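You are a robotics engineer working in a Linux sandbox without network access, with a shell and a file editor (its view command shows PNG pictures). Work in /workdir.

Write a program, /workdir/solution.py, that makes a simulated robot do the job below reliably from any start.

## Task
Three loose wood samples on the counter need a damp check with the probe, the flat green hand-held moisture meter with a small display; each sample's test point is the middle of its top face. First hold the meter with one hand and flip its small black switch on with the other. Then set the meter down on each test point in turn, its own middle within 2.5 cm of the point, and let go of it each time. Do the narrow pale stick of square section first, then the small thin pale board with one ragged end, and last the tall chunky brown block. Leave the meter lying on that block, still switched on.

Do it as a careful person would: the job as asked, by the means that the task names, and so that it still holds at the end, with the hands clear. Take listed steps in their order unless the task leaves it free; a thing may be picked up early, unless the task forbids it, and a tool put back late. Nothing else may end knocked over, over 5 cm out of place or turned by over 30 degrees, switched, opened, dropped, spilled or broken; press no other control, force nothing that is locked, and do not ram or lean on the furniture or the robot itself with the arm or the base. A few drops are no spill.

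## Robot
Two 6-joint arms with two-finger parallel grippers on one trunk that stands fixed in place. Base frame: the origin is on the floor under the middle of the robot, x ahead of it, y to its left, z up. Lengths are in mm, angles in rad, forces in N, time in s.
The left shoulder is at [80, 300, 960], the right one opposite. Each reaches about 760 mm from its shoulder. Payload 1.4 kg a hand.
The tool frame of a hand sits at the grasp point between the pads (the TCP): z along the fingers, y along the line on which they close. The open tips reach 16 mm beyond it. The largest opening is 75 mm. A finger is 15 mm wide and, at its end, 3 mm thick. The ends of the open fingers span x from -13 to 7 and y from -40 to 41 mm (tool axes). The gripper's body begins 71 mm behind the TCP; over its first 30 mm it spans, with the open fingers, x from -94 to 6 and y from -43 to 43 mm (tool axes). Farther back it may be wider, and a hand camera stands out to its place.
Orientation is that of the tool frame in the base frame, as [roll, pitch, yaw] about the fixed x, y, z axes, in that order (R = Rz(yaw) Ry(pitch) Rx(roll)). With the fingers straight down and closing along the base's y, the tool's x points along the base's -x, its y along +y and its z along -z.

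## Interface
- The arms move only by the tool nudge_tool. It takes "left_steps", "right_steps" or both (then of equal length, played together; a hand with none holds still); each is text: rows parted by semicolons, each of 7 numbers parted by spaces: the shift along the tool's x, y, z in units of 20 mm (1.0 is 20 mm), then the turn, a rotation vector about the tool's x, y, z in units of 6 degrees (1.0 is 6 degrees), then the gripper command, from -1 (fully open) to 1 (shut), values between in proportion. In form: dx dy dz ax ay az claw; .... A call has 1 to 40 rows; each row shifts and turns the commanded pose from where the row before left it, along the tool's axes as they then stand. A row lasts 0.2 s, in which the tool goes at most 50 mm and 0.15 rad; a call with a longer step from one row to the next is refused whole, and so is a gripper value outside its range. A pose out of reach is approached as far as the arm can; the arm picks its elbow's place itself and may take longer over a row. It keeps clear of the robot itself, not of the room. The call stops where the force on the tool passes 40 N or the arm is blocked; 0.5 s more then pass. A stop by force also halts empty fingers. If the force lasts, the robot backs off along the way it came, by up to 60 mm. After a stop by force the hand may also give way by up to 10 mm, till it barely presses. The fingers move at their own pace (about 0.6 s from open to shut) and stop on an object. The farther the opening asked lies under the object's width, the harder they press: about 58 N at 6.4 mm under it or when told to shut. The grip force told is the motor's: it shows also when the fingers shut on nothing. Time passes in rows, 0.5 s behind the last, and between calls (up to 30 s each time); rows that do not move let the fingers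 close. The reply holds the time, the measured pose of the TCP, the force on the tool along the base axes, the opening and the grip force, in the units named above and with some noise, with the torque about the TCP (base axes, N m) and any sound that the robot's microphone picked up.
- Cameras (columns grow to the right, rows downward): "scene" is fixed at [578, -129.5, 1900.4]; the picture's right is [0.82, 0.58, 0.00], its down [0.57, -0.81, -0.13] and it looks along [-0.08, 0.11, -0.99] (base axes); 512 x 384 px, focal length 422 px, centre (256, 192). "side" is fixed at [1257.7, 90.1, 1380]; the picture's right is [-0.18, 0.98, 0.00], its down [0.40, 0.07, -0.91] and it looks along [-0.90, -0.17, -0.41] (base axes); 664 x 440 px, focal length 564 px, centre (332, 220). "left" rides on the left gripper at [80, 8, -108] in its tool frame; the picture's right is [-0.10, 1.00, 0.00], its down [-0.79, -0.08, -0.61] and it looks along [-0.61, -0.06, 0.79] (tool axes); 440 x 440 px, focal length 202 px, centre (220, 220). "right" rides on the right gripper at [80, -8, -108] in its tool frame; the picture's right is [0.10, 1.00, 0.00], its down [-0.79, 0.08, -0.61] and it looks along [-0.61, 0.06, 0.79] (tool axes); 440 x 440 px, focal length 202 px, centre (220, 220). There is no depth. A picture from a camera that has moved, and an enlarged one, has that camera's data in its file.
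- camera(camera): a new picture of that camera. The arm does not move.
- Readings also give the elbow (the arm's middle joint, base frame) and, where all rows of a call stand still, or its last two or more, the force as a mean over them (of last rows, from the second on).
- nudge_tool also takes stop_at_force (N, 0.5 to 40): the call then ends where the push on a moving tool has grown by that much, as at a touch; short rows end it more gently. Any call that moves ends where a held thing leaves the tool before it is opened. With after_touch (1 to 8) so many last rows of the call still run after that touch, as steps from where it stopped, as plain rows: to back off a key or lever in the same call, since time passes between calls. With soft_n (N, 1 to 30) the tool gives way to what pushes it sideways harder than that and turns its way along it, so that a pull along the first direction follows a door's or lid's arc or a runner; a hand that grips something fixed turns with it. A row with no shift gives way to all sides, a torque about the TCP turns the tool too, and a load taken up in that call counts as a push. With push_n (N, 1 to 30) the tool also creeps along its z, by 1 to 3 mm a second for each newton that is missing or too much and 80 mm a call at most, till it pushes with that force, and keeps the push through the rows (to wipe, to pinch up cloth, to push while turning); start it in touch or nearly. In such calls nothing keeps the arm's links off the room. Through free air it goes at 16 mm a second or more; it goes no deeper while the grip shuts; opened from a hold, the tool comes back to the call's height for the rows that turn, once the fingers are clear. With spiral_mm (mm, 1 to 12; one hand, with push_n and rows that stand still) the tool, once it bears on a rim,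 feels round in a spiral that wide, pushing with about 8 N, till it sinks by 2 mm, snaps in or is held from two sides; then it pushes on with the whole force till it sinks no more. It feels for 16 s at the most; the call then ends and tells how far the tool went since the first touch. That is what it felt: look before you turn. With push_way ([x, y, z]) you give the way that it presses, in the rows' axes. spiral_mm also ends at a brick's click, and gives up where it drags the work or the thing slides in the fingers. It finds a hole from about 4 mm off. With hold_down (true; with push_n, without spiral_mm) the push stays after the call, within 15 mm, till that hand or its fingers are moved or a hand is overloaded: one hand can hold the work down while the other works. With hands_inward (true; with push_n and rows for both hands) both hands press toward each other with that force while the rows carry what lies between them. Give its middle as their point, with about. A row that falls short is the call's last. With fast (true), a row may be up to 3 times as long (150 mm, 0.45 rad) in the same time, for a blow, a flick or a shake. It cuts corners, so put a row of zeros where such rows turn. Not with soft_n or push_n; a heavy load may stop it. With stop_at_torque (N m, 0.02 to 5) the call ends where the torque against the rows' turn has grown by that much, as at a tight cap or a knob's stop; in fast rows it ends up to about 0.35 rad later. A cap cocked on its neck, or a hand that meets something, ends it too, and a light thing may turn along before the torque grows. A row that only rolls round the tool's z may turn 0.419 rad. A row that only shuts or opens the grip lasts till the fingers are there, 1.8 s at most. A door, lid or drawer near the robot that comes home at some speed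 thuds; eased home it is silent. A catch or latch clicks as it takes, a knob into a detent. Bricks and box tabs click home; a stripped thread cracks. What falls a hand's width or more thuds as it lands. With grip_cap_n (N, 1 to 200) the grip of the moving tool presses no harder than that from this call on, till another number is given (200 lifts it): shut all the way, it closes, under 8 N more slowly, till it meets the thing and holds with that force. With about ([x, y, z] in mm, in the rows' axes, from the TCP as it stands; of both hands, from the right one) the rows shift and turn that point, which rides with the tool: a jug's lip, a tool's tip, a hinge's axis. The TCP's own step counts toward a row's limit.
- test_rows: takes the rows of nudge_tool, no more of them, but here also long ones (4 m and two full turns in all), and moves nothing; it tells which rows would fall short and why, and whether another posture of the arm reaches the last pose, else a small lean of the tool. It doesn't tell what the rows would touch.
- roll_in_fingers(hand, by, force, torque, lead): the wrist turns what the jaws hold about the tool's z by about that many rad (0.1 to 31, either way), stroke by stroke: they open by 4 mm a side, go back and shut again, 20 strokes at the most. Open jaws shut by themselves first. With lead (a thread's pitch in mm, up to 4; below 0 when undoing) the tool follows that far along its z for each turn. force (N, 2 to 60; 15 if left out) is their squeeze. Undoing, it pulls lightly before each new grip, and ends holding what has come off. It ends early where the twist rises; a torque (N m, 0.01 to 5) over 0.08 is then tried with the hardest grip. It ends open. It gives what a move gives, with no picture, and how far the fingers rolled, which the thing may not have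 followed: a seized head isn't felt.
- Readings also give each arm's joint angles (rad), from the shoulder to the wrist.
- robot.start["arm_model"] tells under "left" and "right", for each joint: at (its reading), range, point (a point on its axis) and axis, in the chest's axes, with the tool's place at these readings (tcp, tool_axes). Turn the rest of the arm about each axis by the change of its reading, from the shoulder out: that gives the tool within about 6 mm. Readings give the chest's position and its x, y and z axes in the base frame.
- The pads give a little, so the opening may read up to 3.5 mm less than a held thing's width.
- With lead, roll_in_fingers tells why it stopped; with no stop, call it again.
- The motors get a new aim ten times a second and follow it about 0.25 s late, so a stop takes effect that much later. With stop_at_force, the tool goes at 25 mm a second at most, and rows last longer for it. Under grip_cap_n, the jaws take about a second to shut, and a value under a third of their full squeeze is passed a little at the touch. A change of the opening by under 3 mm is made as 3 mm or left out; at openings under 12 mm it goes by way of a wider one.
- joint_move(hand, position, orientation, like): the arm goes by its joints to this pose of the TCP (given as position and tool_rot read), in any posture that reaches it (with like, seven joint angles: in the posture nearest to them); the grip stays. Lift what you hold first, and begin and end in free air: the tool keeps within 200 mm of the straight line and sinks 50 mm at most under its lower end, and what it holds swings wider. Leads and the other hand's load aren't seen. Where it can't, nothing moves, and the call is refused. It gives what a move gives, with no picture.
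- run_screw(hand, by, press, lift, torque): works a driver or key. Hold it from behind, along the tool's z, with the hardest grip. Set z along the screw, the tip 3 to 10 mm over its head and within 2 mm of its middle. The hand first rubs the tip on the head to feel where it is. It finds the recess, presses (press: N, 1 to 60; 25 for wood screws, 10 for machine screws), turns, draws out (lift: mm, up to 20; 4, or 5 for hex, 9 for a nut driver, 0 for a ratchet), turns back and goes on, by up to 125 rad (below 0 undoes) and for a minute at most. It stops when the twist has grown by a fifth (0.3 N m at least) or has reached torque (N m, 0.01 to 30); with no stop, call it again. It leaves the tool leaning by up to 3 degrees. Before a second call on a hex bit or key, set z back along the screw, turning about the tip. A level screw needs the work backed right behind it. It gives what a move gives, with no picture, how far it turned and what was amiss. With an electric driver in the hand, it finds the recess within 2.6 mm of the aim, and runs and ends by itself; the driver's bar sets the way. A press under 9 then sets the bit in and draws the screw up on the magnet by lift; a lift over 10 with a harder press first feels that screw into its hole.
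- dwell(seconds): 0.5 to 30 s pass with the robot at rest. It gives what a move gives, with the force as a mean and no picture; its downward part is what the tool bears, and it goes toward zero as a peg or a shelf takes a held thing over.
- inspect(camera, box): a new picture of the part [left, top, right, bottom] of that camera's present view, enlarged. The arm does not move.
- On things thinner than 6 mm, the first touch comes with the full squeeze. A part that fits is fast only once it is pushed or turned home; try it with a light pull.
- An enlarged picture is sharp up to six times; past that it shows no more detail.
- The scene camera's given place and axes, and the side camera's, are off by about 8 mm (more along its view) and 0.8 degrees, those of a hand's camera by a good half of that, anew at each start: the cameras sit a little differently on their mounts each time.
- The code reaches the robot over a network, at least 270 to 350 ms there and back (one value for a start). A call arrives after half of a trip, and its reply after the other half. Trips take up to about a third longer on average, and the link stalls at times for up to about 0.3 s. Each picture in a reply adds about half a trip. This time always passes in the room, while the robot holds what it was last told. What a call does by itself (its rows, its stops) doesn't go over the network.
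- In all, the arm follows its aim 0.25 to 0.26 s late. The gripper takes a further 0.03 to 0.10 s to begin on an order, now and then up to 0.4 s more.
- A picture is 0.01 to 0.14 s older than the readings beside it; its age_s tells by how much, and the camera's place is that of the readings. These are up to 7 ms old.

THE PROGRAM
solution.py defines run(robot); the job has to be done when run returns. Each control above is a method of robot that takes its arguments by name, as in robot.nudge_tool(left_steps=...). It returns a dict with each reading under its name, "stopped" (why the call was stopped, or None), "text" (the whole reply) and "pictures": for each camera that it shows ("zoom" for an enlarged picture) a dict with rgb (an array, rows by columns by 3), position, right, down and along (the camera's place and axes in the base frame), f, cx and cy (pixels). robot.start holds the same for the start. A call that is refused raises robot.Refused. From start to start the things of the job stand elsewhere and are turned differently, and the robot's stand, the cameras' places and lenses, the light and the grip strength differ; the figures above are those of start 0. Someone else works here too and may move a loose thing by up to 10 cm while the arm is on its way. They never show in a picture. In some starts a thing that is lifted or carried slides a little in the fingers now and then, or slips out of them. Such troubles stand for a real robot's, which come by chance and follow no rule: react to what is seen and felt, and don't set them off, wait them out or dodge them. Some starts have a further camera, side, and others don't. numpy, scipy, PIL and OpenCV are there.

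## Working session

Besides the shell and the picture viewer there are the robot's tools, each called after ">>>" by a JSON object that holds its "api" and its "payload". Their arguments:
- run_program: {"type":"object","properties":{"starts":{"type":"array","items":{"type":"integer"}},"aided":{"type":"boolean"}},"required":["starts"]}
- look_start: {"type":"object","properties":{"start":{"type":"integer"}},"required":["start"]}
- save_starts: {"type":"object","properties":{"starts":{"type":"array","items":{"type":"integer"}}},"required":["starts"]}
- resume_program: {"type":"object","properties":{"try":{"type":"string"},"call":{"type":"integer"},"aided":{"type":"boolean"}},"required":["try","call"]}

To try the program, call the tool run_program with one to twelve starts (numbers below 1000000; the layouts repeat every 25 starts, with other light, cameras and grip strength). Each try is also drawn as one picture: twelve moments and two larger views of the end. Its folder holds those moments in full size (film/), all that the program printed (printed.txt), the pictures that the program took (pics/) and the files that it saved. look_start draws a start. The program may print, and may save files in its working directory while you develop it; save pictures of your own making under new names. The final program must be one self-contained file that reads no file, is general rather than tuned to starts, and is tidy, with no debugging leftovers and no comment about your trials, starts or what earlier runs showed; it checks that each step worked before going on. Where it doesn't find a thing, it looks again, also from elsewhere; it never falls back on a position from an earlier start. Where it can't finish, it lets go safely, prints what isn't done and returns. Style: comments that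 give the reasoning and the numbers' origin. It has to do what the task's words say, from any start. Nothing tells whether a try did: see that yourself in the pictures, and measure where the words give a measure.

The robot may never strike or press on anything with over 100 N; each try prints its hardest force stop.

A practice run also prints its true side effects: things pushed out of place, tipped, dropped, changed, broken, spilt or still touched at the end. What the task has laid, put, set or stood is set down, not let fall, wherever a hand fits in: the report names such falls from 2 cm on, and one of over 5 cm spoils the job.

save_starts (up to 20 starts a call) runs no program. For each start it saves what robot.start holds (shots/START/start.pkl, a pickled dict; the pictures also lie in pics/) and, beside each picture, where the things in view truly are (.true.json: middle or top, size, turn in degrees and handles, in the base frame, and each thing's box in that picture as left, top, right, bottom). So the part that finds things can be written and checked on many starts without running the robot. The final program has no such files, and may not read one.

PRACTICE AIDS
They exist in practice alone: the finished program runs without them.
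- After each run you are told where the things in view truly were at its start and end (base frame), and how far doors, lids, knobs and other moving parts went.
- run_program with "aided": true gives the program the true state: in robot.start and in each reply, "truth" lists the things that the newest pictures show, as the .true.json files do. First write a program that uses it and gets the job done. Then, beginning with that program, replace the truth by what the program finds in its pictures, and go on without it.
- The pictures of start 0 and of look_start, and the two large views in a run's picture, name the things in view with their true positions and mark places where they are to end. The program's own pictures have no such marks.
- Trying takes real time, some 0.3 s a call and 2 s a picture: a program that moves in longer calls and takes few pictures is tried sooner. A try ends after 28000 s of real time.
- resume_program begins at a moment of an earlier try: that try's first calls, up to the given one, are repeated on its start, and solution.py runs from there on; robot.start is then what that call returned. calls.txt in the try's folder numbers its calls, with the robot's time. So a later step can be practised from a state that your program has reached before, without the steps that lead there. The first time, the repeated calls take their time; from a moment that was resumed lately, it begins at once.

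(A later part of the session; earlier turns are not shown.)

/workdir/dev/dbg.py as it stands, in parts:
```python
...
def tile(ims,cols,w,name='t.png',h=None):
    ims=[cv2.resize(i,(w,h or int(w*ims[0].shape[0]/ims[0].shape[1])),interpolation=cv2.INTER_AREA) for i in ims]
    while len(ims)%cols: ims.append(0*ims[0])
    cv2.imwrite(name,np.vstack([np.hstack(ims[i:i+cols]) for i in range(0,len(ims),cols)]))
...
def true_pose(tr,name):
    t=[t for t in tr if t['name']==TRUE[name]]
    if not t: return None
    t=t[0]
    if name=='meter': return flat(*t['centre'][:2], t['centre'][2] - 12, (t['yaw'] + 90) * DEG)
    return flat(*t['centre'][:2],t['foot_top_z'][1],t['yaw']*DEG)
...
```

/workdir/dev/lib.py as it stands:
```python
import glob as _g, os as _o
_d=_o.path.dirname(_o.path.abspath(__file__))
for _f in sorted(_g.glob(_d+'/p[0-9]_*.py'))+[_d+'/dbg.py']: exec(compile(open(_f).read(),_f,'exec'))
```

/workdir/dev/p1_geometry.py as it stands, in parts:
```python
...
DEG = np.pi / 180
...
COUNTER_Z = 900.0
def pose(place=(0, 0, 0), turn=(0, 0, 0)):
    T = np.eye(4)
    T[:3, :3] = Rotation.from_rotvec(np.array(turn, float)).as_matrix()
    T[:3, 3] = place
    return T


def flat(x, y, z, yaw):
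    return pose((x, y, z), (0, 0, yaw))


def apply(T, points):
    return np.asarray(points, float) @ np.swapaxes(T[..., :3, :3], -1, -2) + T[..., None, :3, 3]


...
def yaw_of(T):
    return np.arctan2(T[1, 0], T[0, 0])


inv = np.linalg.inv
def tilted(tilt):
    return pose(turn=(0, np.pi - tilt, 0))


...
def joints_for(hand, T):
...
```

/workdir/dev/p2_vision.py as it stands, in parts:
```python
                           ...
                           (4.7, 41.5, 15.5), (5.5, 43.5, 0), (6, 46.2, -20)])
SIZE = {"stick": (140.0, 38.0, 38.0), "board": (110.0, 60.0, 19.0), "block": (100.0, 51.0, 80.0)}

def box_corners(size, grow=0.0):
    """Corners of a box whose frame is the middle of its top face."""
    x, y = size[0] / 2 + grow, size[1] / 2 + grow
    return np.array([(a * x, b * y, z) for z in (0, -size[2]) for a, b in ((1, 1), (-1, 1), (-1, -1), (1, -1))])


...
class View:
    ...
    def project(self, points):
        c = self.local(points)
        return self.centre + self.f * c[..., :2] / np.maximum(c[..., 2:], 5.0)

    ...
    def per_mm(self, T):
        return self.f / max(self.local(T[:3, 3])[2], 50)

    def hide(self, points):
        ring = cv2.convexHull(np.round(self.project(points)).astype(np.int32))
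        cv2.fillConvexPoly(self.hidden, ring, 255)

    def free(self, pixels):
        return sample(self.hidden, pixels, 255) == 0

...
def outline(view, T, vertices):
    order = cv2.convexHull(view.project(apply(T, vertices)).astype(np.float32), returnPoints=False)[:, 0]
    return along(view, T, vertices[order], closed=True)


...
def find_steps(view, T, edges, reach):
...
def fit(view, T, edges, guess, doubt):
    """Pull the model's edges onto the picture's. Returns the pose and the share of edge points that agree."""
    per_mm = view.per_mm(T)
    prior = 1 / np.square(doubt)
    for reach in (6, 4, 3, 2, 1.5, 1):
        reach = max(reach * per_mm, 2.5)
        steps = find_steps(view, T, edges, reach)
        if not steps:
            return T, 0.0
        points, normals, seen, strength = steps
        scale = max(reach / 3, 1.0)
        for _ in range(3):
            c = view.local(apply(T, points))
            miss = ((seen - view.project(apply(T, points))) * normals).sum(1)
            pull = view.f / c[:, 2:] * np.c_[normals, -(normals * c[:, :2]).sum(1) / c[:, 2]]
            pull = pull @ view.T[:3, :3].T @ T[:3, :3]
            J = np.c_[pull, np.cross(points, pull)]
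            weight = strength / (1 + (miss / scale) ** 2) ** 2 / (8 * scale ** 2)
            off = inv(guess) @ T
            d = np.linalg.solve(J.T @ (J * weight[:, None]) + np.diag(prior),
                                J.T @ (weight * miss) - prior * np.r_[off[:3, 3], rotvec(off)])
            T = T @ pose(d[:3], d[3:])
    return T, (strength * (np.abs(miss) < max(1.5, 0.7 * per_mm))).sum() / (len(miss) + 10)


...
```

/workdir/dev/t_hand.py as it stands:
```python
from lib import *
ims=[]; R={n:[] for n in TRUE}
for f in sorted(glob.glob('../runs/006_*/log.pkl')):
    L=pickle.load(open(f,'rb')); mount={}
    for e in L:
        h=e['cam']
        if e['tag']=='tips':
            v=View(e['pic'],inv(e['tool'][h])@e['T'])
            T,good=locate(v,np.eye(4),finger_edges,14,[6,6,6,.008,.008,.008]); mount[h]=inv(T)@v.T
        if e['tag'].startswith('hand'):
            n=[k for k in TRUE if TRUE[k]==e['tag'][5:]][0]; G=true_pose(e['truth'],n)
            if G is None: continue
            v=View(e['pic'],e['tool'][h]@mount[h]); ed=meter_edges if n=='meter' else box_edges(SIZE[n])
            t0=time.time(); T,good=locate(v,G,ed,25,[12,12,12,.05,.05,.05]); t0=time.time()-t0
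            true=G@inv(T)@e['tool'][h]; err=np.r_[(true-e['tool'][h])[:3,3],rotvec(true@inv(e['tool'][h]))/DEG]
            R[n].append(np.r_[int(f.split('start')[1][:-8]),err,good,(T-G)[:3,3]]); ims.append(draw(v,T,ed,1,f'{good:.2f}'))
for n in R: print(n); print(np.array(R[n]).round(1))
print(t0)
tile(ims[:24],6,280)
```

View /workdir/dev/t.png

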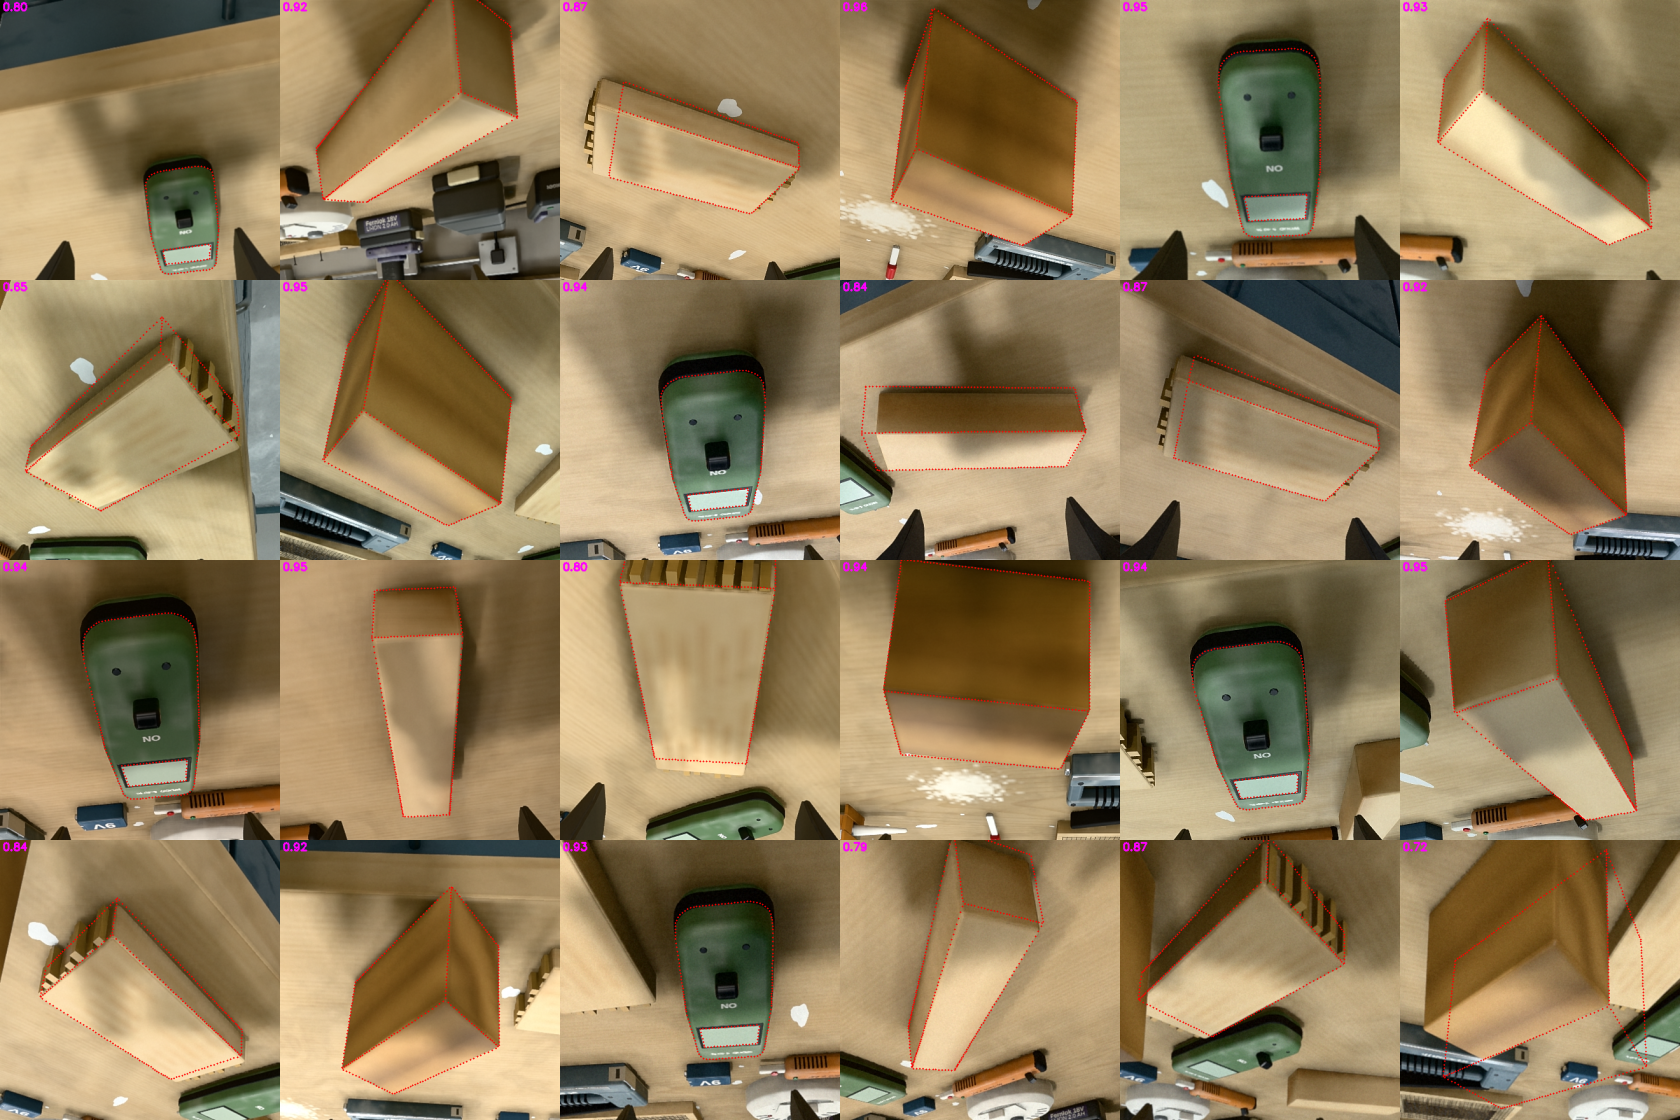

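```bash
cd /workdir/dev; python3 - <<'E'
s=open('p2_vision.py').read()
s=s.replace('"board": (110.0','"board": (120.0')
s=s.replace('''    return T, (strength * (np.abs(miss) < max(1.5, 0.7 * per_mm))).sum() / (len(miss) + 10)
''','''    return T, agreement(view, T, edges)


def agreement(view, T, edges):
    """Share of the visible edge points whose strongest step nearby is the model's; chance gives about 0.2."""
    within = max(1.5, 0.7 * view.per_mm(T))
    steps = find_steps(view, T, edges, 5 * within)
    if not steps:
        return 0.0
    points, normals, seen, strength = steps
    miss = ((seen - view.project(apply(T, points))) * normals).sum(1)
    return (strength * (np.abs(miss) < within)).sum() / (len(miss) + 10)
''')
s+='''

# ---------------------------------------------------------------- the counter from above
AREA_MIDDLE, AREA_HALF, CELL = np.array([560.0, 30.0]), np.array([280.0, 520.0]), 2.0


def from_above(view, image, z, yaw, shape):
    """The picture as a map of the plane at height z, turned by yaw; also the map's frame (cells to mm)."""
    frame = flat(*AREA_MIDDLE, z, yaw) @ pose((-CELL * (shape[0] - 1) / 2, -CELL * (shape[1] - 1) / 2, 0))
    lens = np.array([[view.f, 0, view.centre[0]], [0, view.f, view.centre[1]], [0, 0, 1]])
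    warp = lens @ (inv(view.T) @ frame)[:3, [0, 1, 3]] @ np.diag([CELL, CELL, 1])
    return cv2.warpPerspective(image, warp, shape, flags=cv2.INTER_LINEAR | cv2.WARP_INVERSE_MAP), frame


def counter_tone(view):
    tone = from_above(view, view.tone, COUNTER_Z, 0, (140, 400))[0].reshape(-1, 3)
    return np.median(tone[tone[:, 0] - tone[:, 2] > 0.15], 0)


def box_candidates(view, size, count=4):
    counter = counter_tone(view)
    off = view.tone - counter
    wood = ((off[..., 0] - off[..., 2] > -0.2) & (off[..., 0] - off[..., 1] < 0.25) & (off[..., 0] > -0.7)).astype(np.float32)
    long, wide = (int(round(s / CELL)) for s in size[:2])
    found = []
    for yaw in np.arange(0, np.pi, 5 * DEG):
        image, frame = from_above(view, np.dstack([view.tone, wood]), COUNTER_Z + size[2], yaw, (560, 560))
        score = np.ones(image.shape[:2], np.float32)
        for axis, window, half in ((0, (long * 4 // 5, 1), wide // 2), (1, (1, wide * 4 // 5), long // 2)):
            line = cv2.blur(image[..., :3], window)
            step = np.linalg.norm(np.roll(line, 1, axis) - np.roll(line, -1, axis), axis=-1)
            step = cv2.dilate(step / (step + 0.08), np.ones((3, 3)))
            score *= np.roll(step, half, axis) * np.roll(step, -half, axis)
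        score *= cv2.blur(image[..., 3], (long - 4, wide - 4)) ** 4
        rows, columns = np.nonzero((score == maximum_filter(score, 15)) & (score > 0.01))
        found += [(score[r, c], frame @ pose((CELL * c, CELL * r, 0))) for r, c in zip(rows, columns)]
    best = []
    for score, T in sorted(found, key=lambda f: -f[0]):
        if np.all(np.abs(T[:2, 3] - AREA_MIDDLE) < AREA_HALF) and all(np.linalg.norm((T - B)[:2, 3]) > 25 for _, B in best):
            best.append((score, T))
            if len(best) == count:
                break
    return best
'''
open('p2_vision.py','w').write(s)
E
python3 t_hand.py | awk '{print $1,$2,$9,$10}' | tr '\n' ';' | cut -c1-1500; echo
cat > t_scene.py <<'E'
from lib import *
import json
pics=[]
for f in sorted(glob.glob('../runs/006_*/log.pkl')):
    e=[e for e in pickle.load(open(f,'rb')) if e['tag']=='scene'][0]; pics.append((f[12:-8],e['pic'],e['truth']))
for s in range(25):
    d=pickle.load(open(f'../shots/{s}/start.pkl','rb')); pics.append((s,d['pictures']['scene'],json.load(open(f'../shots/{s}/pics/000_scene.true.json'))['things']))
for s,p,tr in pics:
    v=View(p); out=[]; t0=time.time()
    for n in SIZE:
        G=true_pose(tr,n)
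        if G is None: out.append('   hidden'); continue
        c=box_candidates(v,SIZE[n]); ok=[np.linalg.norm((T-G)[:2,3])<40 and abs(np.sin(yaw_of(T)-yaw_of(G)))<.2 for _,T in c]
        out.append(' '.join(f"{sc:.2f}{'*' if o else ' '}" for (sc,_),o in zip(c[:3],ok)))
    print(s,' | '.join(out))
print(time.time()-t0)
E
python3 t_scene.py
```

```text
stick   ;[[ 1. 0.9 3.6;[ 10. 0.8 5.6;[ 11. 0.8 3.7;[ 12. 0.8 3.2;[ 13. 0.8 6.7;[ 3. 0.7 -1.6;[ 4. 0.8 8.;[ 5. 0.6 7.9;[ 6. 0.9 2.8;[ 7. 0.8 1.1;[ 8. 0.8 8.8;[ 9. 0.6 6.1;board   ;[[ 1. 0.8 13.1;[ 10. 0.4 -1.3;[ 11. 0.8 9.1;[ 12. 0.8 -2.1;[ 13. 0.7 9.;[ 3. 0.7 7.6;[ 4. 0.9 8.;[ 5. 0.8 5.8;[ 6. 0.7 4.7;[ 7. 0.7 0.1;[ 8. 0.6 0.7;[ 9. 0.7 5.3;block   ;[[ 1. 0.8 2.3;[ 10. 0.9 -0.3;[ 11. 0.9 5.1;[ 12. 0.9 -0.7;[ 13. 0.9 5.7;[ 3. 0.5 -6.9;[ 4. 0.9 8.1;[ 5. 0.9 5.5;[ 6. 0.9 8.;[ 7. 0.9 0.3;[ 8. 0.9 2.;[ 9. 1. 3.7;meter   ;[[ 1. 0.8 2.4;[ 10. 0.9 3.4;[ 11. 0.9 2.1;[ 12. 0.9 2.5;[ 13. 0.9 4.8;[ 3. 0.9 3.9;[ 4. 0.9 3.3;[ 5. 0.9 5.2;[ 6. 0.9 1.2;[ 7. 0.8 3.6;[ 8. 0.9 3.7;[ 9. 0.7 4.3;0.15278911590576172   ;

start1 0.31* 0.28  0.17  | 0.32* 0.17  0.12  | 0.28  0.22  0.16 
start10 0.65  0.52* 0.50  | 0.45* 0.44  0.35  | 0.43  0.37  0.36 
start11 0.35* 0.30  0.23  | 0.26* 0.23  0.19  | 0.29  0.24  0.24 
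start12 0.55* 0.39  0.34  | 0.42* 0.33  0.31  | 0.40  0.31  0.31 
start13 0.56* 0.40  0.40  | 0.39* 0.32  0.25  | 0.43  0.39  0.32 
start3 0.47* 0.31  0.26  | 0.51* 0.40  0.25  | 0.46  0.34  0.30 
start4 0.31* 0.27  0.23  | 0.34* 0.20  0.19  | 0.25  0.24  0.22 
start5 0.46* 0.29  0.26  | 0.28* 0.23  0.20  | 0.29  0.25  0.24 
start6 0.52* 0.43  0.38  | 0.46* 0.34  0.34  | 0.35  0.35  0.33 
start7 0.47  0.45  0.38  | 0.37* 0.22  0.22  | 0.41  0.28  0.25 
start8 0.53* 0.42  0.32  | 0.44* 0.26  0.26  | 0.32  0.31  0.31 
start9 0.36* 0.26  0.21  | 0.28* 0.24  0.18  | 0.34  0.25* 0.21 
0 0.42* 0.24  0.22  | 0.37* 0.23  0.21  | 0.27* 0.27  0.24 
1 0.33* 0.29  0.24  | 0.32* 0.20  0.17  | 0.35  0.28  0.23 
2 0.51* 0.42  0.34  | 0.49* 0.39  0.39  | 0.59  0.42  0.40 
3 0.46* 0.37  0.36  | 0.51* 0.44  0.41  | 0.45  0.42  0.39 
4 0.36* 0.27  0.26  | 0.35* 0.20  0.20  | 0.26  0.25  0.23 
5 0.47* 0.29  0.25  | 0.29* 0.23  0.20  | 0.29  0.25  0.25 
6 0.43  0.38  0.37  | 0.46* 0.34  0.33  | 0.35  0.35  0.33 
7 0.48  0.46  0.38  | 0.37* 0.22  0.22  | 0.47  0.27  0.27 
8 0.53* 0.42  0.31  | 0.46* 0.28  0.25  | 0.32  0.31  0.29 
9 0.27  0.26* 0.23  | 0.28* 0.26  0.18  | 0.36  0.27* 0.22 
10 0.66  0.50  0.38  | 0.45* 0.44  0.35  | 0.43  0.37  0.37 
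11 0.37* 0.30  0.23  | 0.29* 0.23  0.18  | 0.30  0.25  0.23 
12 0.58* 0.40  0.34  | 0.42* 0.33  0.31  | 0.40  0.32  0.31 
13 0.56* 0.41  0.40  | 0.38* 0.32  0.25  | 0.43  0.38  0.31 
14 0.55* 0.41  0.34  | 0.54* 0.32  0.29  | 0.43  0.34  0.34 
15 0.51* 0.50  0.45  | 0.42  0.41  0.39* | 0.50  0.48  0.42 
16 0.37  0.32  0.25  | 0.36  0.34* 0.25  | 0.38  0.37  0.25 
17 0.55* 0.36  0.26  | 0.38* 0.29  0.25  | 0.34  0.27  0.26 
18 0.33* 0.23  0.20  | 0.29* 0.26  0.15  | 0.31* 0.24  0.20 
19 0.32* 0.26  0.25  | 0.39* 0.25  0.23  | 0.28  0.28  0.24 
20 0.32* 0.27  0.24  | 0.29* 0.28  0.23  | 0.31  0.31* 0.26 
21 0.43* 0.31  0.27  | 0.36* 0.28  0.25  | 0.31  0.28  0.24*
22 0.43* 0.39  0.33  | 0.49* 0.44  0.24  | 0.42* 0.36  0.31 
23 0.52* 0.39  0.39  | 0.49* 0.31  0.31  | 0.43  0.39  0.38 
24 0.34  0.28  0.27  | 0.38* 0.31  0.25  | 0.35  0.31  0.27 
2.783879041671753
```

```bash
cd /workdir/dev; cat > t_scene2.py <<'E'
from lib import *
ims=[]
for s in (1,10,7,9):
    e=[e for e in pickle.load(open(f'../runs/006_start{s}/log.pkl','rb')) if e['tag']=='scene'][0]; v=View(e['pic'])
    for n in ('stick','block'):
        im,fr=from_above(v,v.rgb[:,:,::-1].copy(),900+SIZE[n][2],0,(300,520))
        for i,(sc,T) in enumerate(box_candidates(v,SIZE[n])+[(0,true_pose(e['truth'],n))]):
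            p=(apply(inv(fr)@T,box_corners(SIZE[n])[:4])[:,:2]/CELL).astype(np.int32)
            if sc: cv2.polylines(im,[p],True,(0,0,255) if i==0 else (255,0,0),1)
            else: [cv2.circle(im,tuple(map(int,q)),2,(0,160,0),-1) for q in p]
        ims.append(im)
tile(ims,4,400)
E
python3 t_scene2.py
```

```text
(no output)
```

View /workdir/dev/t.png

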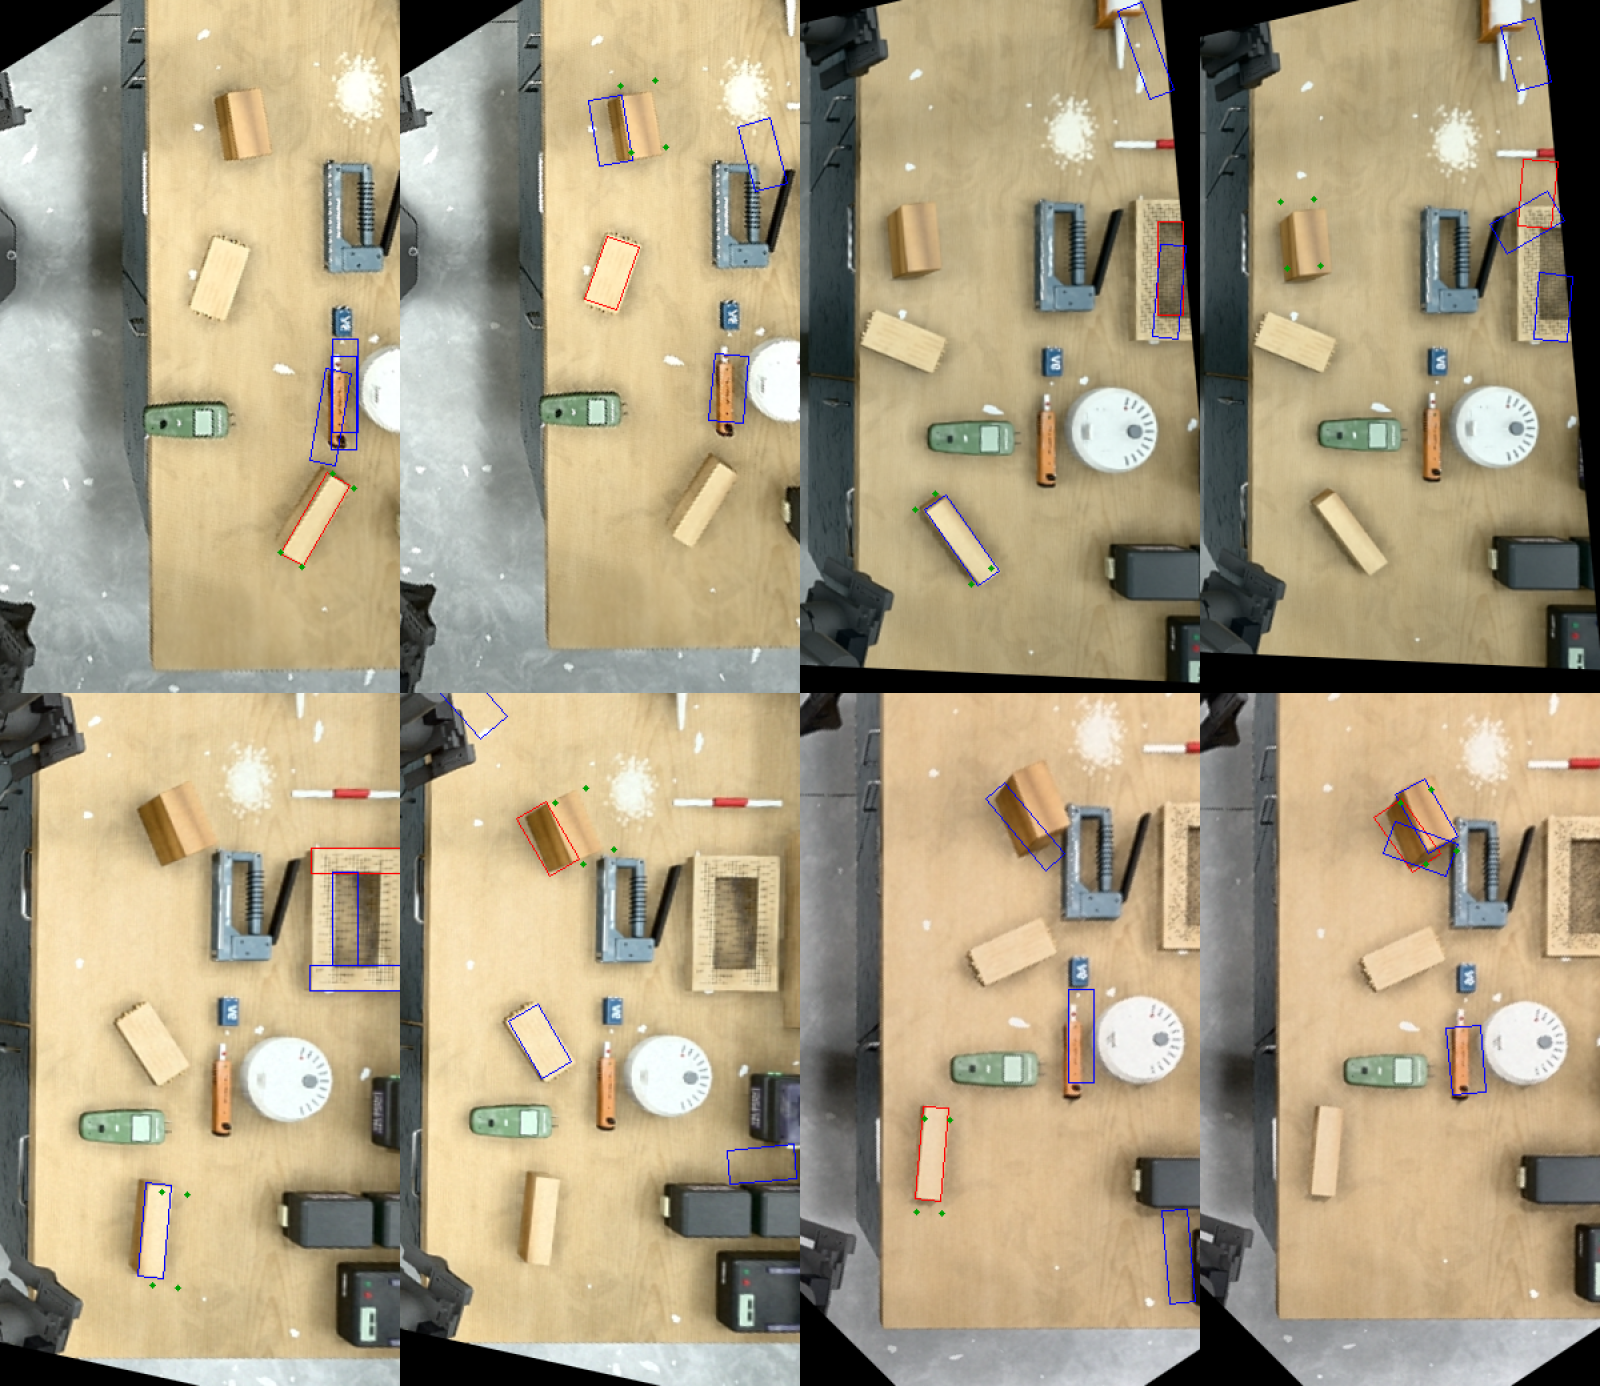

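```bash
cd /workdir/dev; python3 - <<'E'
s=open('p2_vision.py').read()
s=s[:s.index('def counter_tone')]
s+='''def against_counter(view):
    """How much lighter, redder and yellower than the bare counter nearby each pixel is."""
    tone = from_above(view, view.tone, COUNTER_Z, 0, (140, 400))[0].reshape(-1, 3)
    counter = np.median(tone[tone[:, 0] - tone[:, 2] > 0.15], 0)
    mix = np.float32([(1 / 3, 1, 0), (1 / 3, -1, 1), (1 / 3, 0, -1)])
    off = (view.tone - counter) @ mix
    for limit in (0.25, 0.1):
        bare = np.all(np.abs(off) < (limit, 0.035, 0.08), -1).astype(np.float32)[..., None]
        spread = 70 * view.per_mm(pose((*AREA_MIDDLE, COUNTER_Z)))
        mean = cv2.GaussianBlur(np.dstack([off * bare, bare]), (0, 0), spread)
        off = off - mean[..., :3] / (mean[..., 3:] + 0.02)
    return off


def box_candidates(view, name, count=3):
    light, red, yellow = cv2.split(against_counter(view))
    if name == "block":
        like = np.clip((red - 0.015) / 0.04, 0, 1) * (red < 0.22) * np.clip((light + 0.4) / 0.2, 0, 1)
    else:
        like = np.clip((light - 0.01) / 0.06, 0, 1) * (np.abs(red) < 0.07) * (np.abs(yellow) < 0.11)
    layers = np.dstack([light, 3 * red, yellow, like]).astype(np.float32)
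    long, wide = (int(round(s / CELL)) for s in SIZE[name][:2])
    found = []
    for yaw in np.arange(0, np.pi, 5 * DEG):
        image, frame = from_above(view, layers, COUNTER_Z + SIZE[name][2], yaw, (560, 560))
        score = cv2.blur(image[..., 3], (long - 2, wide - 2)) ** 3
        for axis, window, half in ((0, (long * 4 // 5, 1), wide // 2), (1, (1, wide * 4 // 5), long // 2)):
            line = cv2.blur(image[..., :3], window)
            step = cv2.transform((np.roll(line, 1, axis) - np.roll(line, -1, axis)) ** 2, np.ones((1, 3))) ** 0.5
            step = cv2.dilate(step / (step + 0.04), np.ones((3, 3)))
            score *= np.roll(step, half, axis) * np.roll(step, -half, axis)
        rows, columns = np.nonzero((score == cv2.dilate(score, np.ones((15, 15)))) & (score > 0.005))
        found += [(score[r, c], frame @ pose((CELL * c, CELL * r, 0))) for r, c in zip(rows, columns)]
    best = []
    for score, T in sorted(found, key=lambda f: -f[0]):
        if np.all(np.abs(T[:2, 3] - AREA_MIDDLE) < AREA_HALF) and all(np.linalg.norm((T - B)[:2, 3]) > 25 for _, B in best):
            best.append((score, T))
    return best[:count]
'''
open('p2_vision.py','w').write(s)
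E
sed -i 's/box_candidates(v,SIZE\[n\])/box_candidates(v,n)/' t_scene.py t_scene2.py; sed -i 's/\[:2,3\])<40/[:2,3])<48/' t_scene.py; python3 t_scene.py
```

```text
start1 0.31* 0.03  0.01  | 0.26* 0.02  0.01  | 0.29* 0.01  0.01 
start10 0.48* 0.16  0.06  | 0.45* 0.04  0.03  | 0.41* 0.01  0.01*
start11 0.33* 0.05  0.02  | 0.29* 0.01  0.01  | 0.22* 0.02  0.01 
start12 0.55* 0.19  0.10  | 0.47* 0.03  0.03  | 0.40* 0.05* 0.03 
start13 0.58* 0.12  0.09  | 0.43* 0.05  0.03  | 0.45* 0.04  0.02 
start3 0.47* 0.09  0.08  | 0.55* 0.05  0.04* | 0.49* 0.01  0.01 
start4 0.31* 0.03  0.02* | 0.17* 0.02  0.01  | 0.22* 0.02  0.01 
start5 0.43* 0.09  0.06  | 0.32* 0.03  0.02  | 0.31* 0.04  0.01 
start6 0.54* 0.12  0.04* | 0.48* 0.03* 0.03  | 0.42* 0.03* 0.01 
start7 0.35* 0.11  0.09  | 0.32* 0.04  0.02  | 0.35* 0.03  0.02 
start8 0.47* 0.12  0.04  | 0.45* 0.02* 0.02  | 0.42* 0.03  0.02 
start9 0.39* 0.05  0.05  | 0.26* 0.01  0.01  | 0.40* 0.05  0.04 
0 0.44* 0.10  0.03* | 0.38* 0.02  0.01  | 0.23* 0.01  0.01 
1 0.33* 0.03  0.01  | 0.26* 0.02  0.01  | 0.26* 0.02  0.01 
2 0.55* 0.11  0.06  | 0.52* 0.03  0.03  | 0.44* 0.03* 0.01 
3 0.47* 0.10  0.08  | 0.55* 0.05  0.05* | 0.49* 0.01  0.01 
4 0.34* 0.04* 0.03  | 0.16* 0.04  0.02  | 0.22* 0.02  0.01 
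5 0.45* 0.10  0.08  | 0.33* 0.03  0.03  | 0.30* 0.04  0.01 
6 0.14* 0.12  0.03  | 0.48* 0.03  0.03* | 0.42* 0.03* 0.02 
7 0.38* 0.13  0.11  | 0.33* 0.06  0.02  | 0.38* 0.03  0.03 
8 0.46* 0.12  0.05  | 0.46* 0.02  0.02* | 0.42* 0.02  0.02 
9 0.26* 0.05  0.05  | 0.27* 0.04  0.01  | 0.42* 0.04  0.04 
10 0.16  0.14* 0.06  | 0.45* 0.05  0.04  | 0.42* 0.01  0.01 
11 0.38* 0.05  0.02* | 0.28* 0.02* 0.02  | 0.21* 0.02  0.01 
12 0.56* 0.22  0.11  | 0.47* 0.03  0.03  | 0.40* 0.05* 0.03 
13 0.58* 0.11  0.08* | 0.43* 0.04  0.04* | 0.46* 0.06  0.02 
14 0.58* 0.10  0.05  | 0.52* 0.05  0.05  | 0.49* 0.02  0.01 
15 0.52* 0.08  0.05  | 0.43* 0.03  0.01  | 0.38* 0.03  0.03 
16 0.08  0.05  0.03  | 0.43* 0.03  0.02  | 0.23* 0.03  0.03 
17 0.47* 0.07  0.05  | 0.37* 0.05  0.03  | 0.33* 0.03  0.02 
18 0.35* 0.09  0.07  | 0.31* 0.02  0.02  | 0.39* 0.02  0.01 
19 0.12  0.04* 0.02  | 0.41* 0.02  0.01  | 0.11* 0.03  0.01 
20 0.35* 0.02  0.02* | 0.09* 0.02  0.02  | 0.12* 0.01 
21 0.49* 0.07  0.02* | 0.42* 0.03  0.02* | 0.39* 0.01* 0.01 
22 0.41* 0.11  0.08  | 0.52* 0.04* 0.03  | 0.52* 0.03  0.01 
23 0.55* 0.07  0.06  | 0.51* 0.04* 0.04  | 0.46* 0.05  0.02 
24 0.30* 0.05  0.02  | 0.35* 0.02  0.01  | 0.05* 0.04  0.01 
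1.9295954704284668
```

```bash
cd /workdir/dev
python3 - <<'E'
from lib import *
L=pickle.load(open('../runs/005_start2/log.pkl','rb'))
print([(i,e['cam'],e['tag']) for i,e in enumerate(L)])
idx=[7,11,12,15,16,17,len(L)-2,len(L)-1]
tile([L[i]['pic']['rgb'][:,:,::-1].copy() for i in idx],4,420,h=380)
E
```

```text
[(0, 'left', 'tips'), (1, 'right', 'tips'), (2, 'scene', 'scene'), (3, 'left', 'far'), (4, 'left', 'near'), (5, 'left', 'at'), (6, 'left', ''), (7, 'left', 'shut'), (8, 'left', 'lifted'), (9, 'left', 'offered'), (10, 'scene', ''), (11, 'right', ''), (12, 'right', 'flipfar'), (13, 'right', 'flipnear'), (14, 'right', 'flipat'), (15, 'left', ''), (16, 'side', ''), (17, 'scene', ''), (18, 'left', ''), (19, 'right', ''), (20, 'left', ''), (21, 'right', ''), (22, 'left', ''), (23, 'right', ''), (24, 'left', ''), (25, 'right', ''), (26, 'left', ''), (27, 'right', ''), (28, 'left', ''), (29, 'right', ''), (30, 'right', 'after'), (31, 'scene', ''), (32, 'left', '')]
```

View /workdir/dev/t.png

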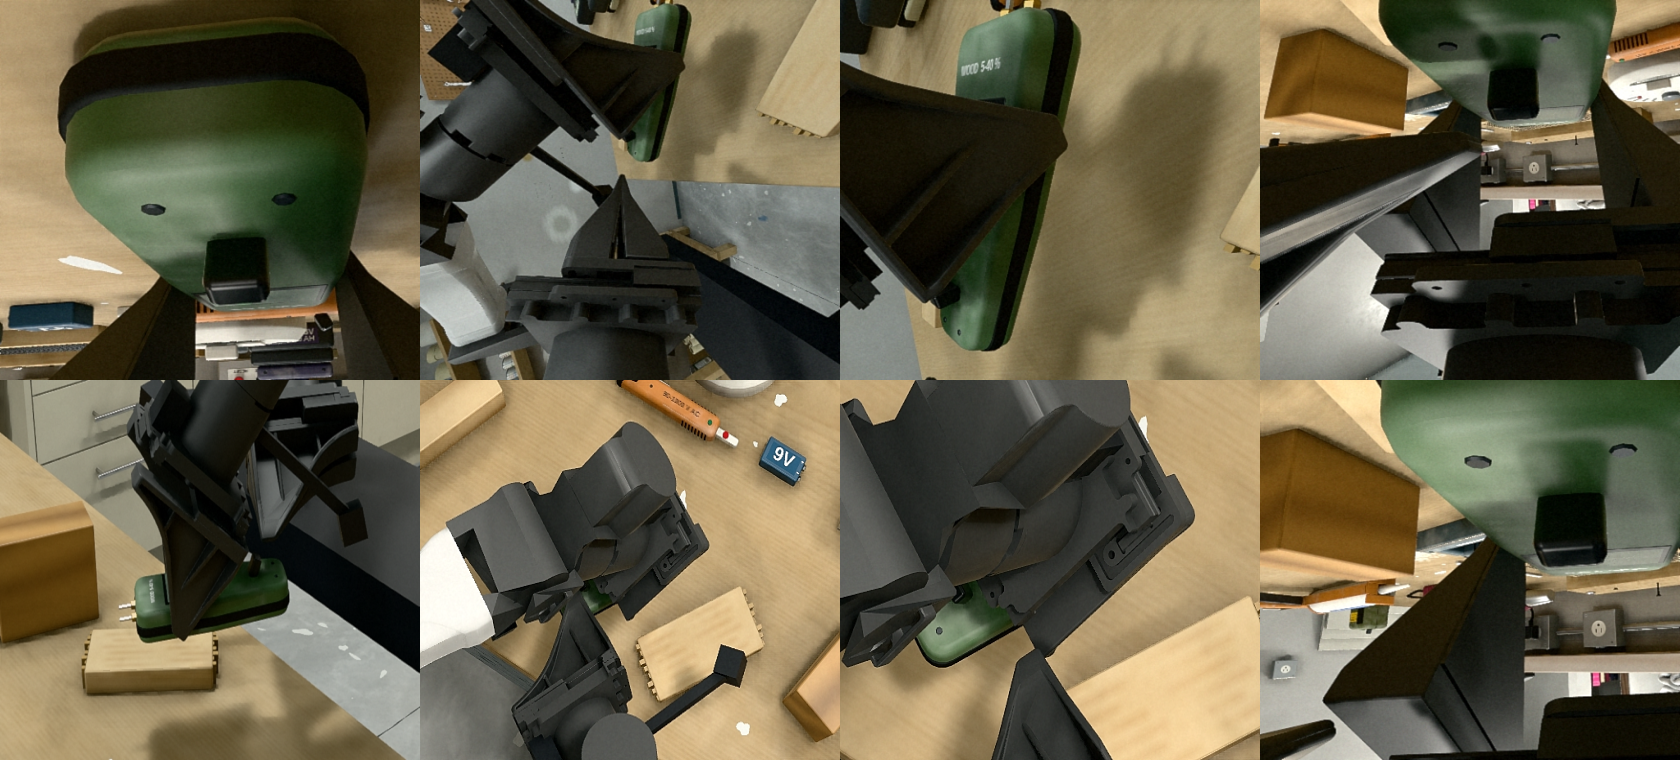

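```bash
cd /workdir/dev; cat > t_flipgeo.py <<'E'
from lib import *
from scipy.spatial import cKDTree, ConvexHull
def parts(hand,w):
    s=1 if hand=='left' else -1
    P=[]
    prof=[(16,-6,3.5),(0,-20,5.5),(-20,-33,8),(-45,-62,14),(-71,-94,22)]
    for k in (1,-1):
        for a,b in zip(prof,prof[1:]):
            P.append(np.array([(x,k*(w/2+y),z) for z,x0,t in (a,b) for x in (x0,6) for y in (0,t)]))
    box=lambda x0,x1,y0,y1,z0,z1: np.array([(x,y,z) for x in(x0,x1) for y in(y0,y1) for z in(z0,z1)],float)
    P+= [box(-94,6,-45,45,-101,-71),box(-76,-12,-32,32,-170,-101),box(-90,0,-45,45,-240,-170),box(-14,80,s*8-5,s*8+5,-125,-112),box(73,99,s*8-12,s*8+12,-129,-103)]
    return P
rng=np.random.default_rng(0)
def cloud(P):
    out=[]
    for p in P:
        h=ConvexHull(p)
        for t in h.simplices:
            a=p[t]; n=int(np.linalg.norm(np.cross(a[1]-a[0],a[2]-a[0]))/2/12)+3
            out.append(rng.dirichlet([.7]*3,n)@a)
    return np.vstack(out)
H=cloud(parts('left',54)); F=cloud(parts('right',0))
def flipper(x,y,z,al,de):
    R=np.eye(4); R[:3,:3]=np.array([(1,0,0),(0,0,-1),(0,1,0)]).T
    return pose((x,y,z))@pose(turn=(-de,0,0))@pose(turn=(0,0,-al))@R@pose((-5.7,0,-16))
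for xg in (25,10):
  for t in (15,25,35,45):
    G=pose((xg,0,3+16*np.cos(t*DEG)+5.7*np.sin(t*DEG)))@tilted(t*DEG); tree=cKDTree(apply(G,H)); row=[]
    for de in (12,22):
      for al in (10,20,30,40):
        d=[tree.query(apply(flipper(x,6,31.5,al*DEG,de*DEG),F))[0].min() for x in (-58,-33)]
        T=flipper(-58,-12,35,al*DEG,de*DEG); cam=apply(T,[(80,-8,-108)])[0]
        v=View.__new__(View); v.T=T@pose((80,-8,-108)); v.T[:3,:3]=Rotation.from_matrix(np.array([[.1,1,0],[-.79,.08,-.61],[-.61,.06,.79]]).T).as_matrix(); v.f=202; v.centre=np.array([220,220.]); v.hidden=np.zeros((440,440),np.uint8)
        for p in parts('left',54)[4:8]: v.hide(apply(G,p))
        for p in parts('right',0)[:8]: v.hide(apply(T,p))
        pts,_=outline(v,np.eye(4),SHELL); vis=v.free(v.project(pts)).mean(); lev=v.free(v.project([(-46,0,33),(-36,0,33)]))
        row.append(f'{d[0]:2.0f}/{d[1]:2.0f} {vis:.1f}{"L" if lev.all() else "-"}')
    print(xg,t,' | '.join(row))
print(cam)
E
python3 t_flipgeo.py
```

```text
25 15 52/49 0.0- | 51/46 0.0- | 50/39 0.0- | 47/33 0.0- | 45/44 0.0- | 43/35 0.0- | 40/29 0.0- | 38/23 0.0-
25 25 32/36 0.0- | 30/29 0.0- | 28/26 0.0- | 27/19 0.0- | 27/29 0.0- | 25/23 0.0- | 24/20 0.0- | 23/12 0.0-
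25 35 18/26 0.0- | 11/17 0.0- |  6/ 6 0.0- |  4/ 0 0.0- | 15/17 0.0- |  8/13 0.0- |  3/ 4 0.0- |  2/ 1 0.0-
25 45 10/15 0.0- |  3/15 0.0- |  1/ 4 0.0- |  0/ 1 0.0- | 10/ 8 0.0- |  3/14 0.0- |  1/ 2 0.0- |  0/ 0 0.0-
10 15 52/34 0.0- | 50/39 0.0- | 43/33 0.0- | 38/25 0.0- | 44/31 0.0- | 39/32 0.0- | 33/22 0.0- | 29/16 0.0-
10 25 34/27 0.0- | 29/29 0.0- | 27/21 0.0- | 25/11 0.0- | 28/16 0.0- | 24/23 0.0- | 22/13 0.0- | 18/ 4 0.0-
10 35 23/16 0.0- | 15/21 0.0- |  4/ 6 0.0- |  2/ 1 0.0- | 19/10 0.0- | 11/14 0.0- |  1/ 3 0.0- |  1/ 1 0.0-
10 45 21/ 6 0.0- | 12/12 0.0- |  2/ 6 0.0- |  0/ 0 0.0- | 14/ 0 0.0- | 11/ 5 0.0- |  1/ 3 0.0- |  0/ 0 0.0-
[ -80.79 -141.36   95.89]
```

```bash
cd /workdir/dev; sed -i "s/for p in parts('right',0)\[:8\]: v.hide(apply(T,p))/for p in [parts('right',0)[i] for i in (0,1,2,4,5,6)]: v.hide(apply(T,p))/; s/for al in (10,20,30,40)/for al in (0,8,16,24)/; s/T=flipper(-58,-12,35/T=flipper(-62,-25,42/; s/for xg in (25,10)/for xg in (35,20,5)/" t_flipgeo.py; python3 t_flipgeo.py
```

```text
35 15 53/48 0.0- | 53/52 0.0- | 52/50 0.0- | 51/47 0.0- | 46/40 0.0- | 46/45 0.0- | 45/41 0.0- | 44/36 0.0-
35 25 33/35 0.0- | 32/35 0.0- | 31/31 0.0- | 30/28 0.0- | 28/25 0.0- | 27/29 0.0- | 26/25 0.0- | 25/23 0.0-
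35 35 18/26 0.0- | 15/25 0.0- | 11/18 0.0- |  7/11 0.0- | 14/16 0.0- | 11/20 0.0- |  8/15 0.0- |  5/ 7 0.0-
35 45  8/15 0.0- |  4/21 0.0- |  1/16 0.0- |  1/ 8 0.0- |  7/ 8 0.0- |  3/13 0.0- |  1/15 0.0- |  0/ 6 0.0-
20 15 53/36 0.0- | 52/43 0.0- | 51/47 0.0- | 50/41 0.0- | 46/27 0.0- | 45/37 0.0- | 44/38 0.0- | 40/31 0.0-
20 25 38/27 0.0- | 33/33 0.0- | 31/32 0.0- | 29/27 0.0- | 31/14 0.0- | 28/22 0.0- | 26/26 0.0- | 24/21 0.0-
20 35 25/16 0.0- | 21/23 0.0- | 16/23 0.0- |  9/15 0.0- | 22/ 9 0.0- | 17/14 0.0- | 12/18 0.0- |  6/11 0.0-
20 45 20/ 6 0.0- | 15/10 0.0- | 10/16 0.0- |  3/12 0.0- | 13/ 0 0.0- | 15/ 3 0.0- |  9/ 9 0.0- |  3/11 0.0-
5 15 44/22 0.0- | 52/28 0.0- | 50/33 0.0- | 45/35 0.0- | 35/16 0.0- | 45/24 0.0- | 40/32 0.0- | 35/26 0.0-
5 25 32/14 0.0- | 37/21 0.0- | 31/26 0.0- | 27/26 0.0- | 21/ 8 0.0- | 30/13 0.0- | 25/18 0.0- | 23/18 0.0-
5 35 24/ 6 0.0- | 27/11 0.0- | 20/17 0.0- | 12/16 0.0- | 14/ 1 0.0- | 19/ 5 0.0- | 15/11 0.0- |  8/11 0.0-
5 45 12/ 1 0.0- | 17/ 0 0.0- | 18/ 6 0.0- |  9/11 0.0- |  4/ 0 0.0- | 10/ 1 0.0- | 15/ 0 0.0- |  8/ 5 0.0-
[ -44.56 -155.05  103.17]
```

```bash
cd /workdir/dev; sed -i "s/v.T\[:3,:3\]=Rotation/v.T[:3,:3]=T[:3,:3]@Rotation/; s/for xg in (35,20,5)/for xg in (20,)/; s/for t in (15,25,35,45)/for t in (15,25,30,35,40)/" t_flipgeo.py; python3 t_flipgeo.py;  sed -i "s/T=flipper(-62,-25,42/T=flipper(-62,6,32/" t_flipgeo.py; python3 t_flipgeo.py
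```

```text
20 15 53/36 0.5L | 52/43 0.6L | 51/47 0.6L | 50/41 0.7L | 46/27 0.5L | 45/37 0.6L | 44/38 0.6L | 40/31 0.7L
20 25 38/27 0.5L | 33/33 0.6L | 31/32 0.6L | 29/27 0.7L | 31/14 0.4L | 28/22 0.5L | 26/26 0.6L | 24/21 0.7L
20 30 31/21 0.4L | 27/28 0.5L | 21/27 0.6L | 18/18 0.7L | 26/13 0.4L | 21/16 0.5L | 17/22 0.6L | 14/13 0.7L
20 35 25/16 0.4L | 21/23 0.5L | 16/23 0.6L |  9/15 0.7L | 22/ 9 0.4L | 17/14 0.5L | 12/18 0.6L |  6/11 0.7L
20 40 20/11 0.4L | 16/16 0.5L | 12/20 0.6L |  6/11 0.7L | 18/ 4 0.4L | 13/10 0.4L |  9/16 0.6L |  3/ 8 0.6L
[ -44.56 -155.05  103.17]
20 15 53/36 0.4L | 52/43 0.5L | 51/47 0.6L | 50/41 0.6L | 46/27 0.4L | 45/37 0.5L | 44/38 0.5L | 40/31 0.6L
20 25 38/27 0.4L | 33/33 0.5L | 31/32 0.5L | 29/27 0.6L | 31/14 0.4L | 28/22 0.4L | 26/26 0.5L | 24/21 0.6L
20 30 31/21 0.4L | 27/28 0.5L | 21/27 0.5L | 18/18 0.6L | 26/13 0.4L | 21/16 0.4L | 17/22 0.5L | 14/13 0.5L
20 35 25/16 0.4L | 21/23 0.5L | 16/23 0.5L |  9/15 0.6L | 22/ 9 0.3L | 17/14 0.4L | 12/18 0.5L |  6/11 0.5L
20 40 20/11 0.4L | 16/16 0.4L | 12/20 0.5L |  6/11 0.6L | 18/ 4 0.3- | 13/10 0.4L |  9/16 0.4L |  3/ 8 0.5L
[ -44.56 -124.05   93.17]
```

```bash
cd /workdir/dev; cat > t_fr.py <<'E'
from lib import *
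im=np.full((900,1500,3),255,np.uint8)
for r,s in enumerate((1,3,7,12)):
    M=[m for m in pickle.load(open(f'../runs/006_start{s}/moves.pkl','rb')) if m['hand']=='left'][4:15]
    qc=np.array([joints_for('left',m['path'][-1])[0] for m in M]); qm=np.array([joints_for('left',m['tool'])[0] for m in M])
    for j in range(6):
        ox,oy=j*250+10,r*225+112; c=qm[:,j].mean()
        for k in (-.02,0,.02): cv2.line(im,(ox,int(oy-k*2500)),(ox+220,int(oy-k*2500)),(220,220,220))
        for q,col in ((qc,(255,0,0)),(qm,(0,0,255))):
            p=np.c_[ox+np.arange(len(M))*22,oy-(q[:,j]-c)*2500].astype(np.int32); cv2.polylines(im,[p],False,col,1); [cv2.circle(im,tuple(map(int,u)),2,col,-1) for u in p]
cv2.imwrite('t.png',im)
E
python3 t_fr.py
```

```text
(no output)
```

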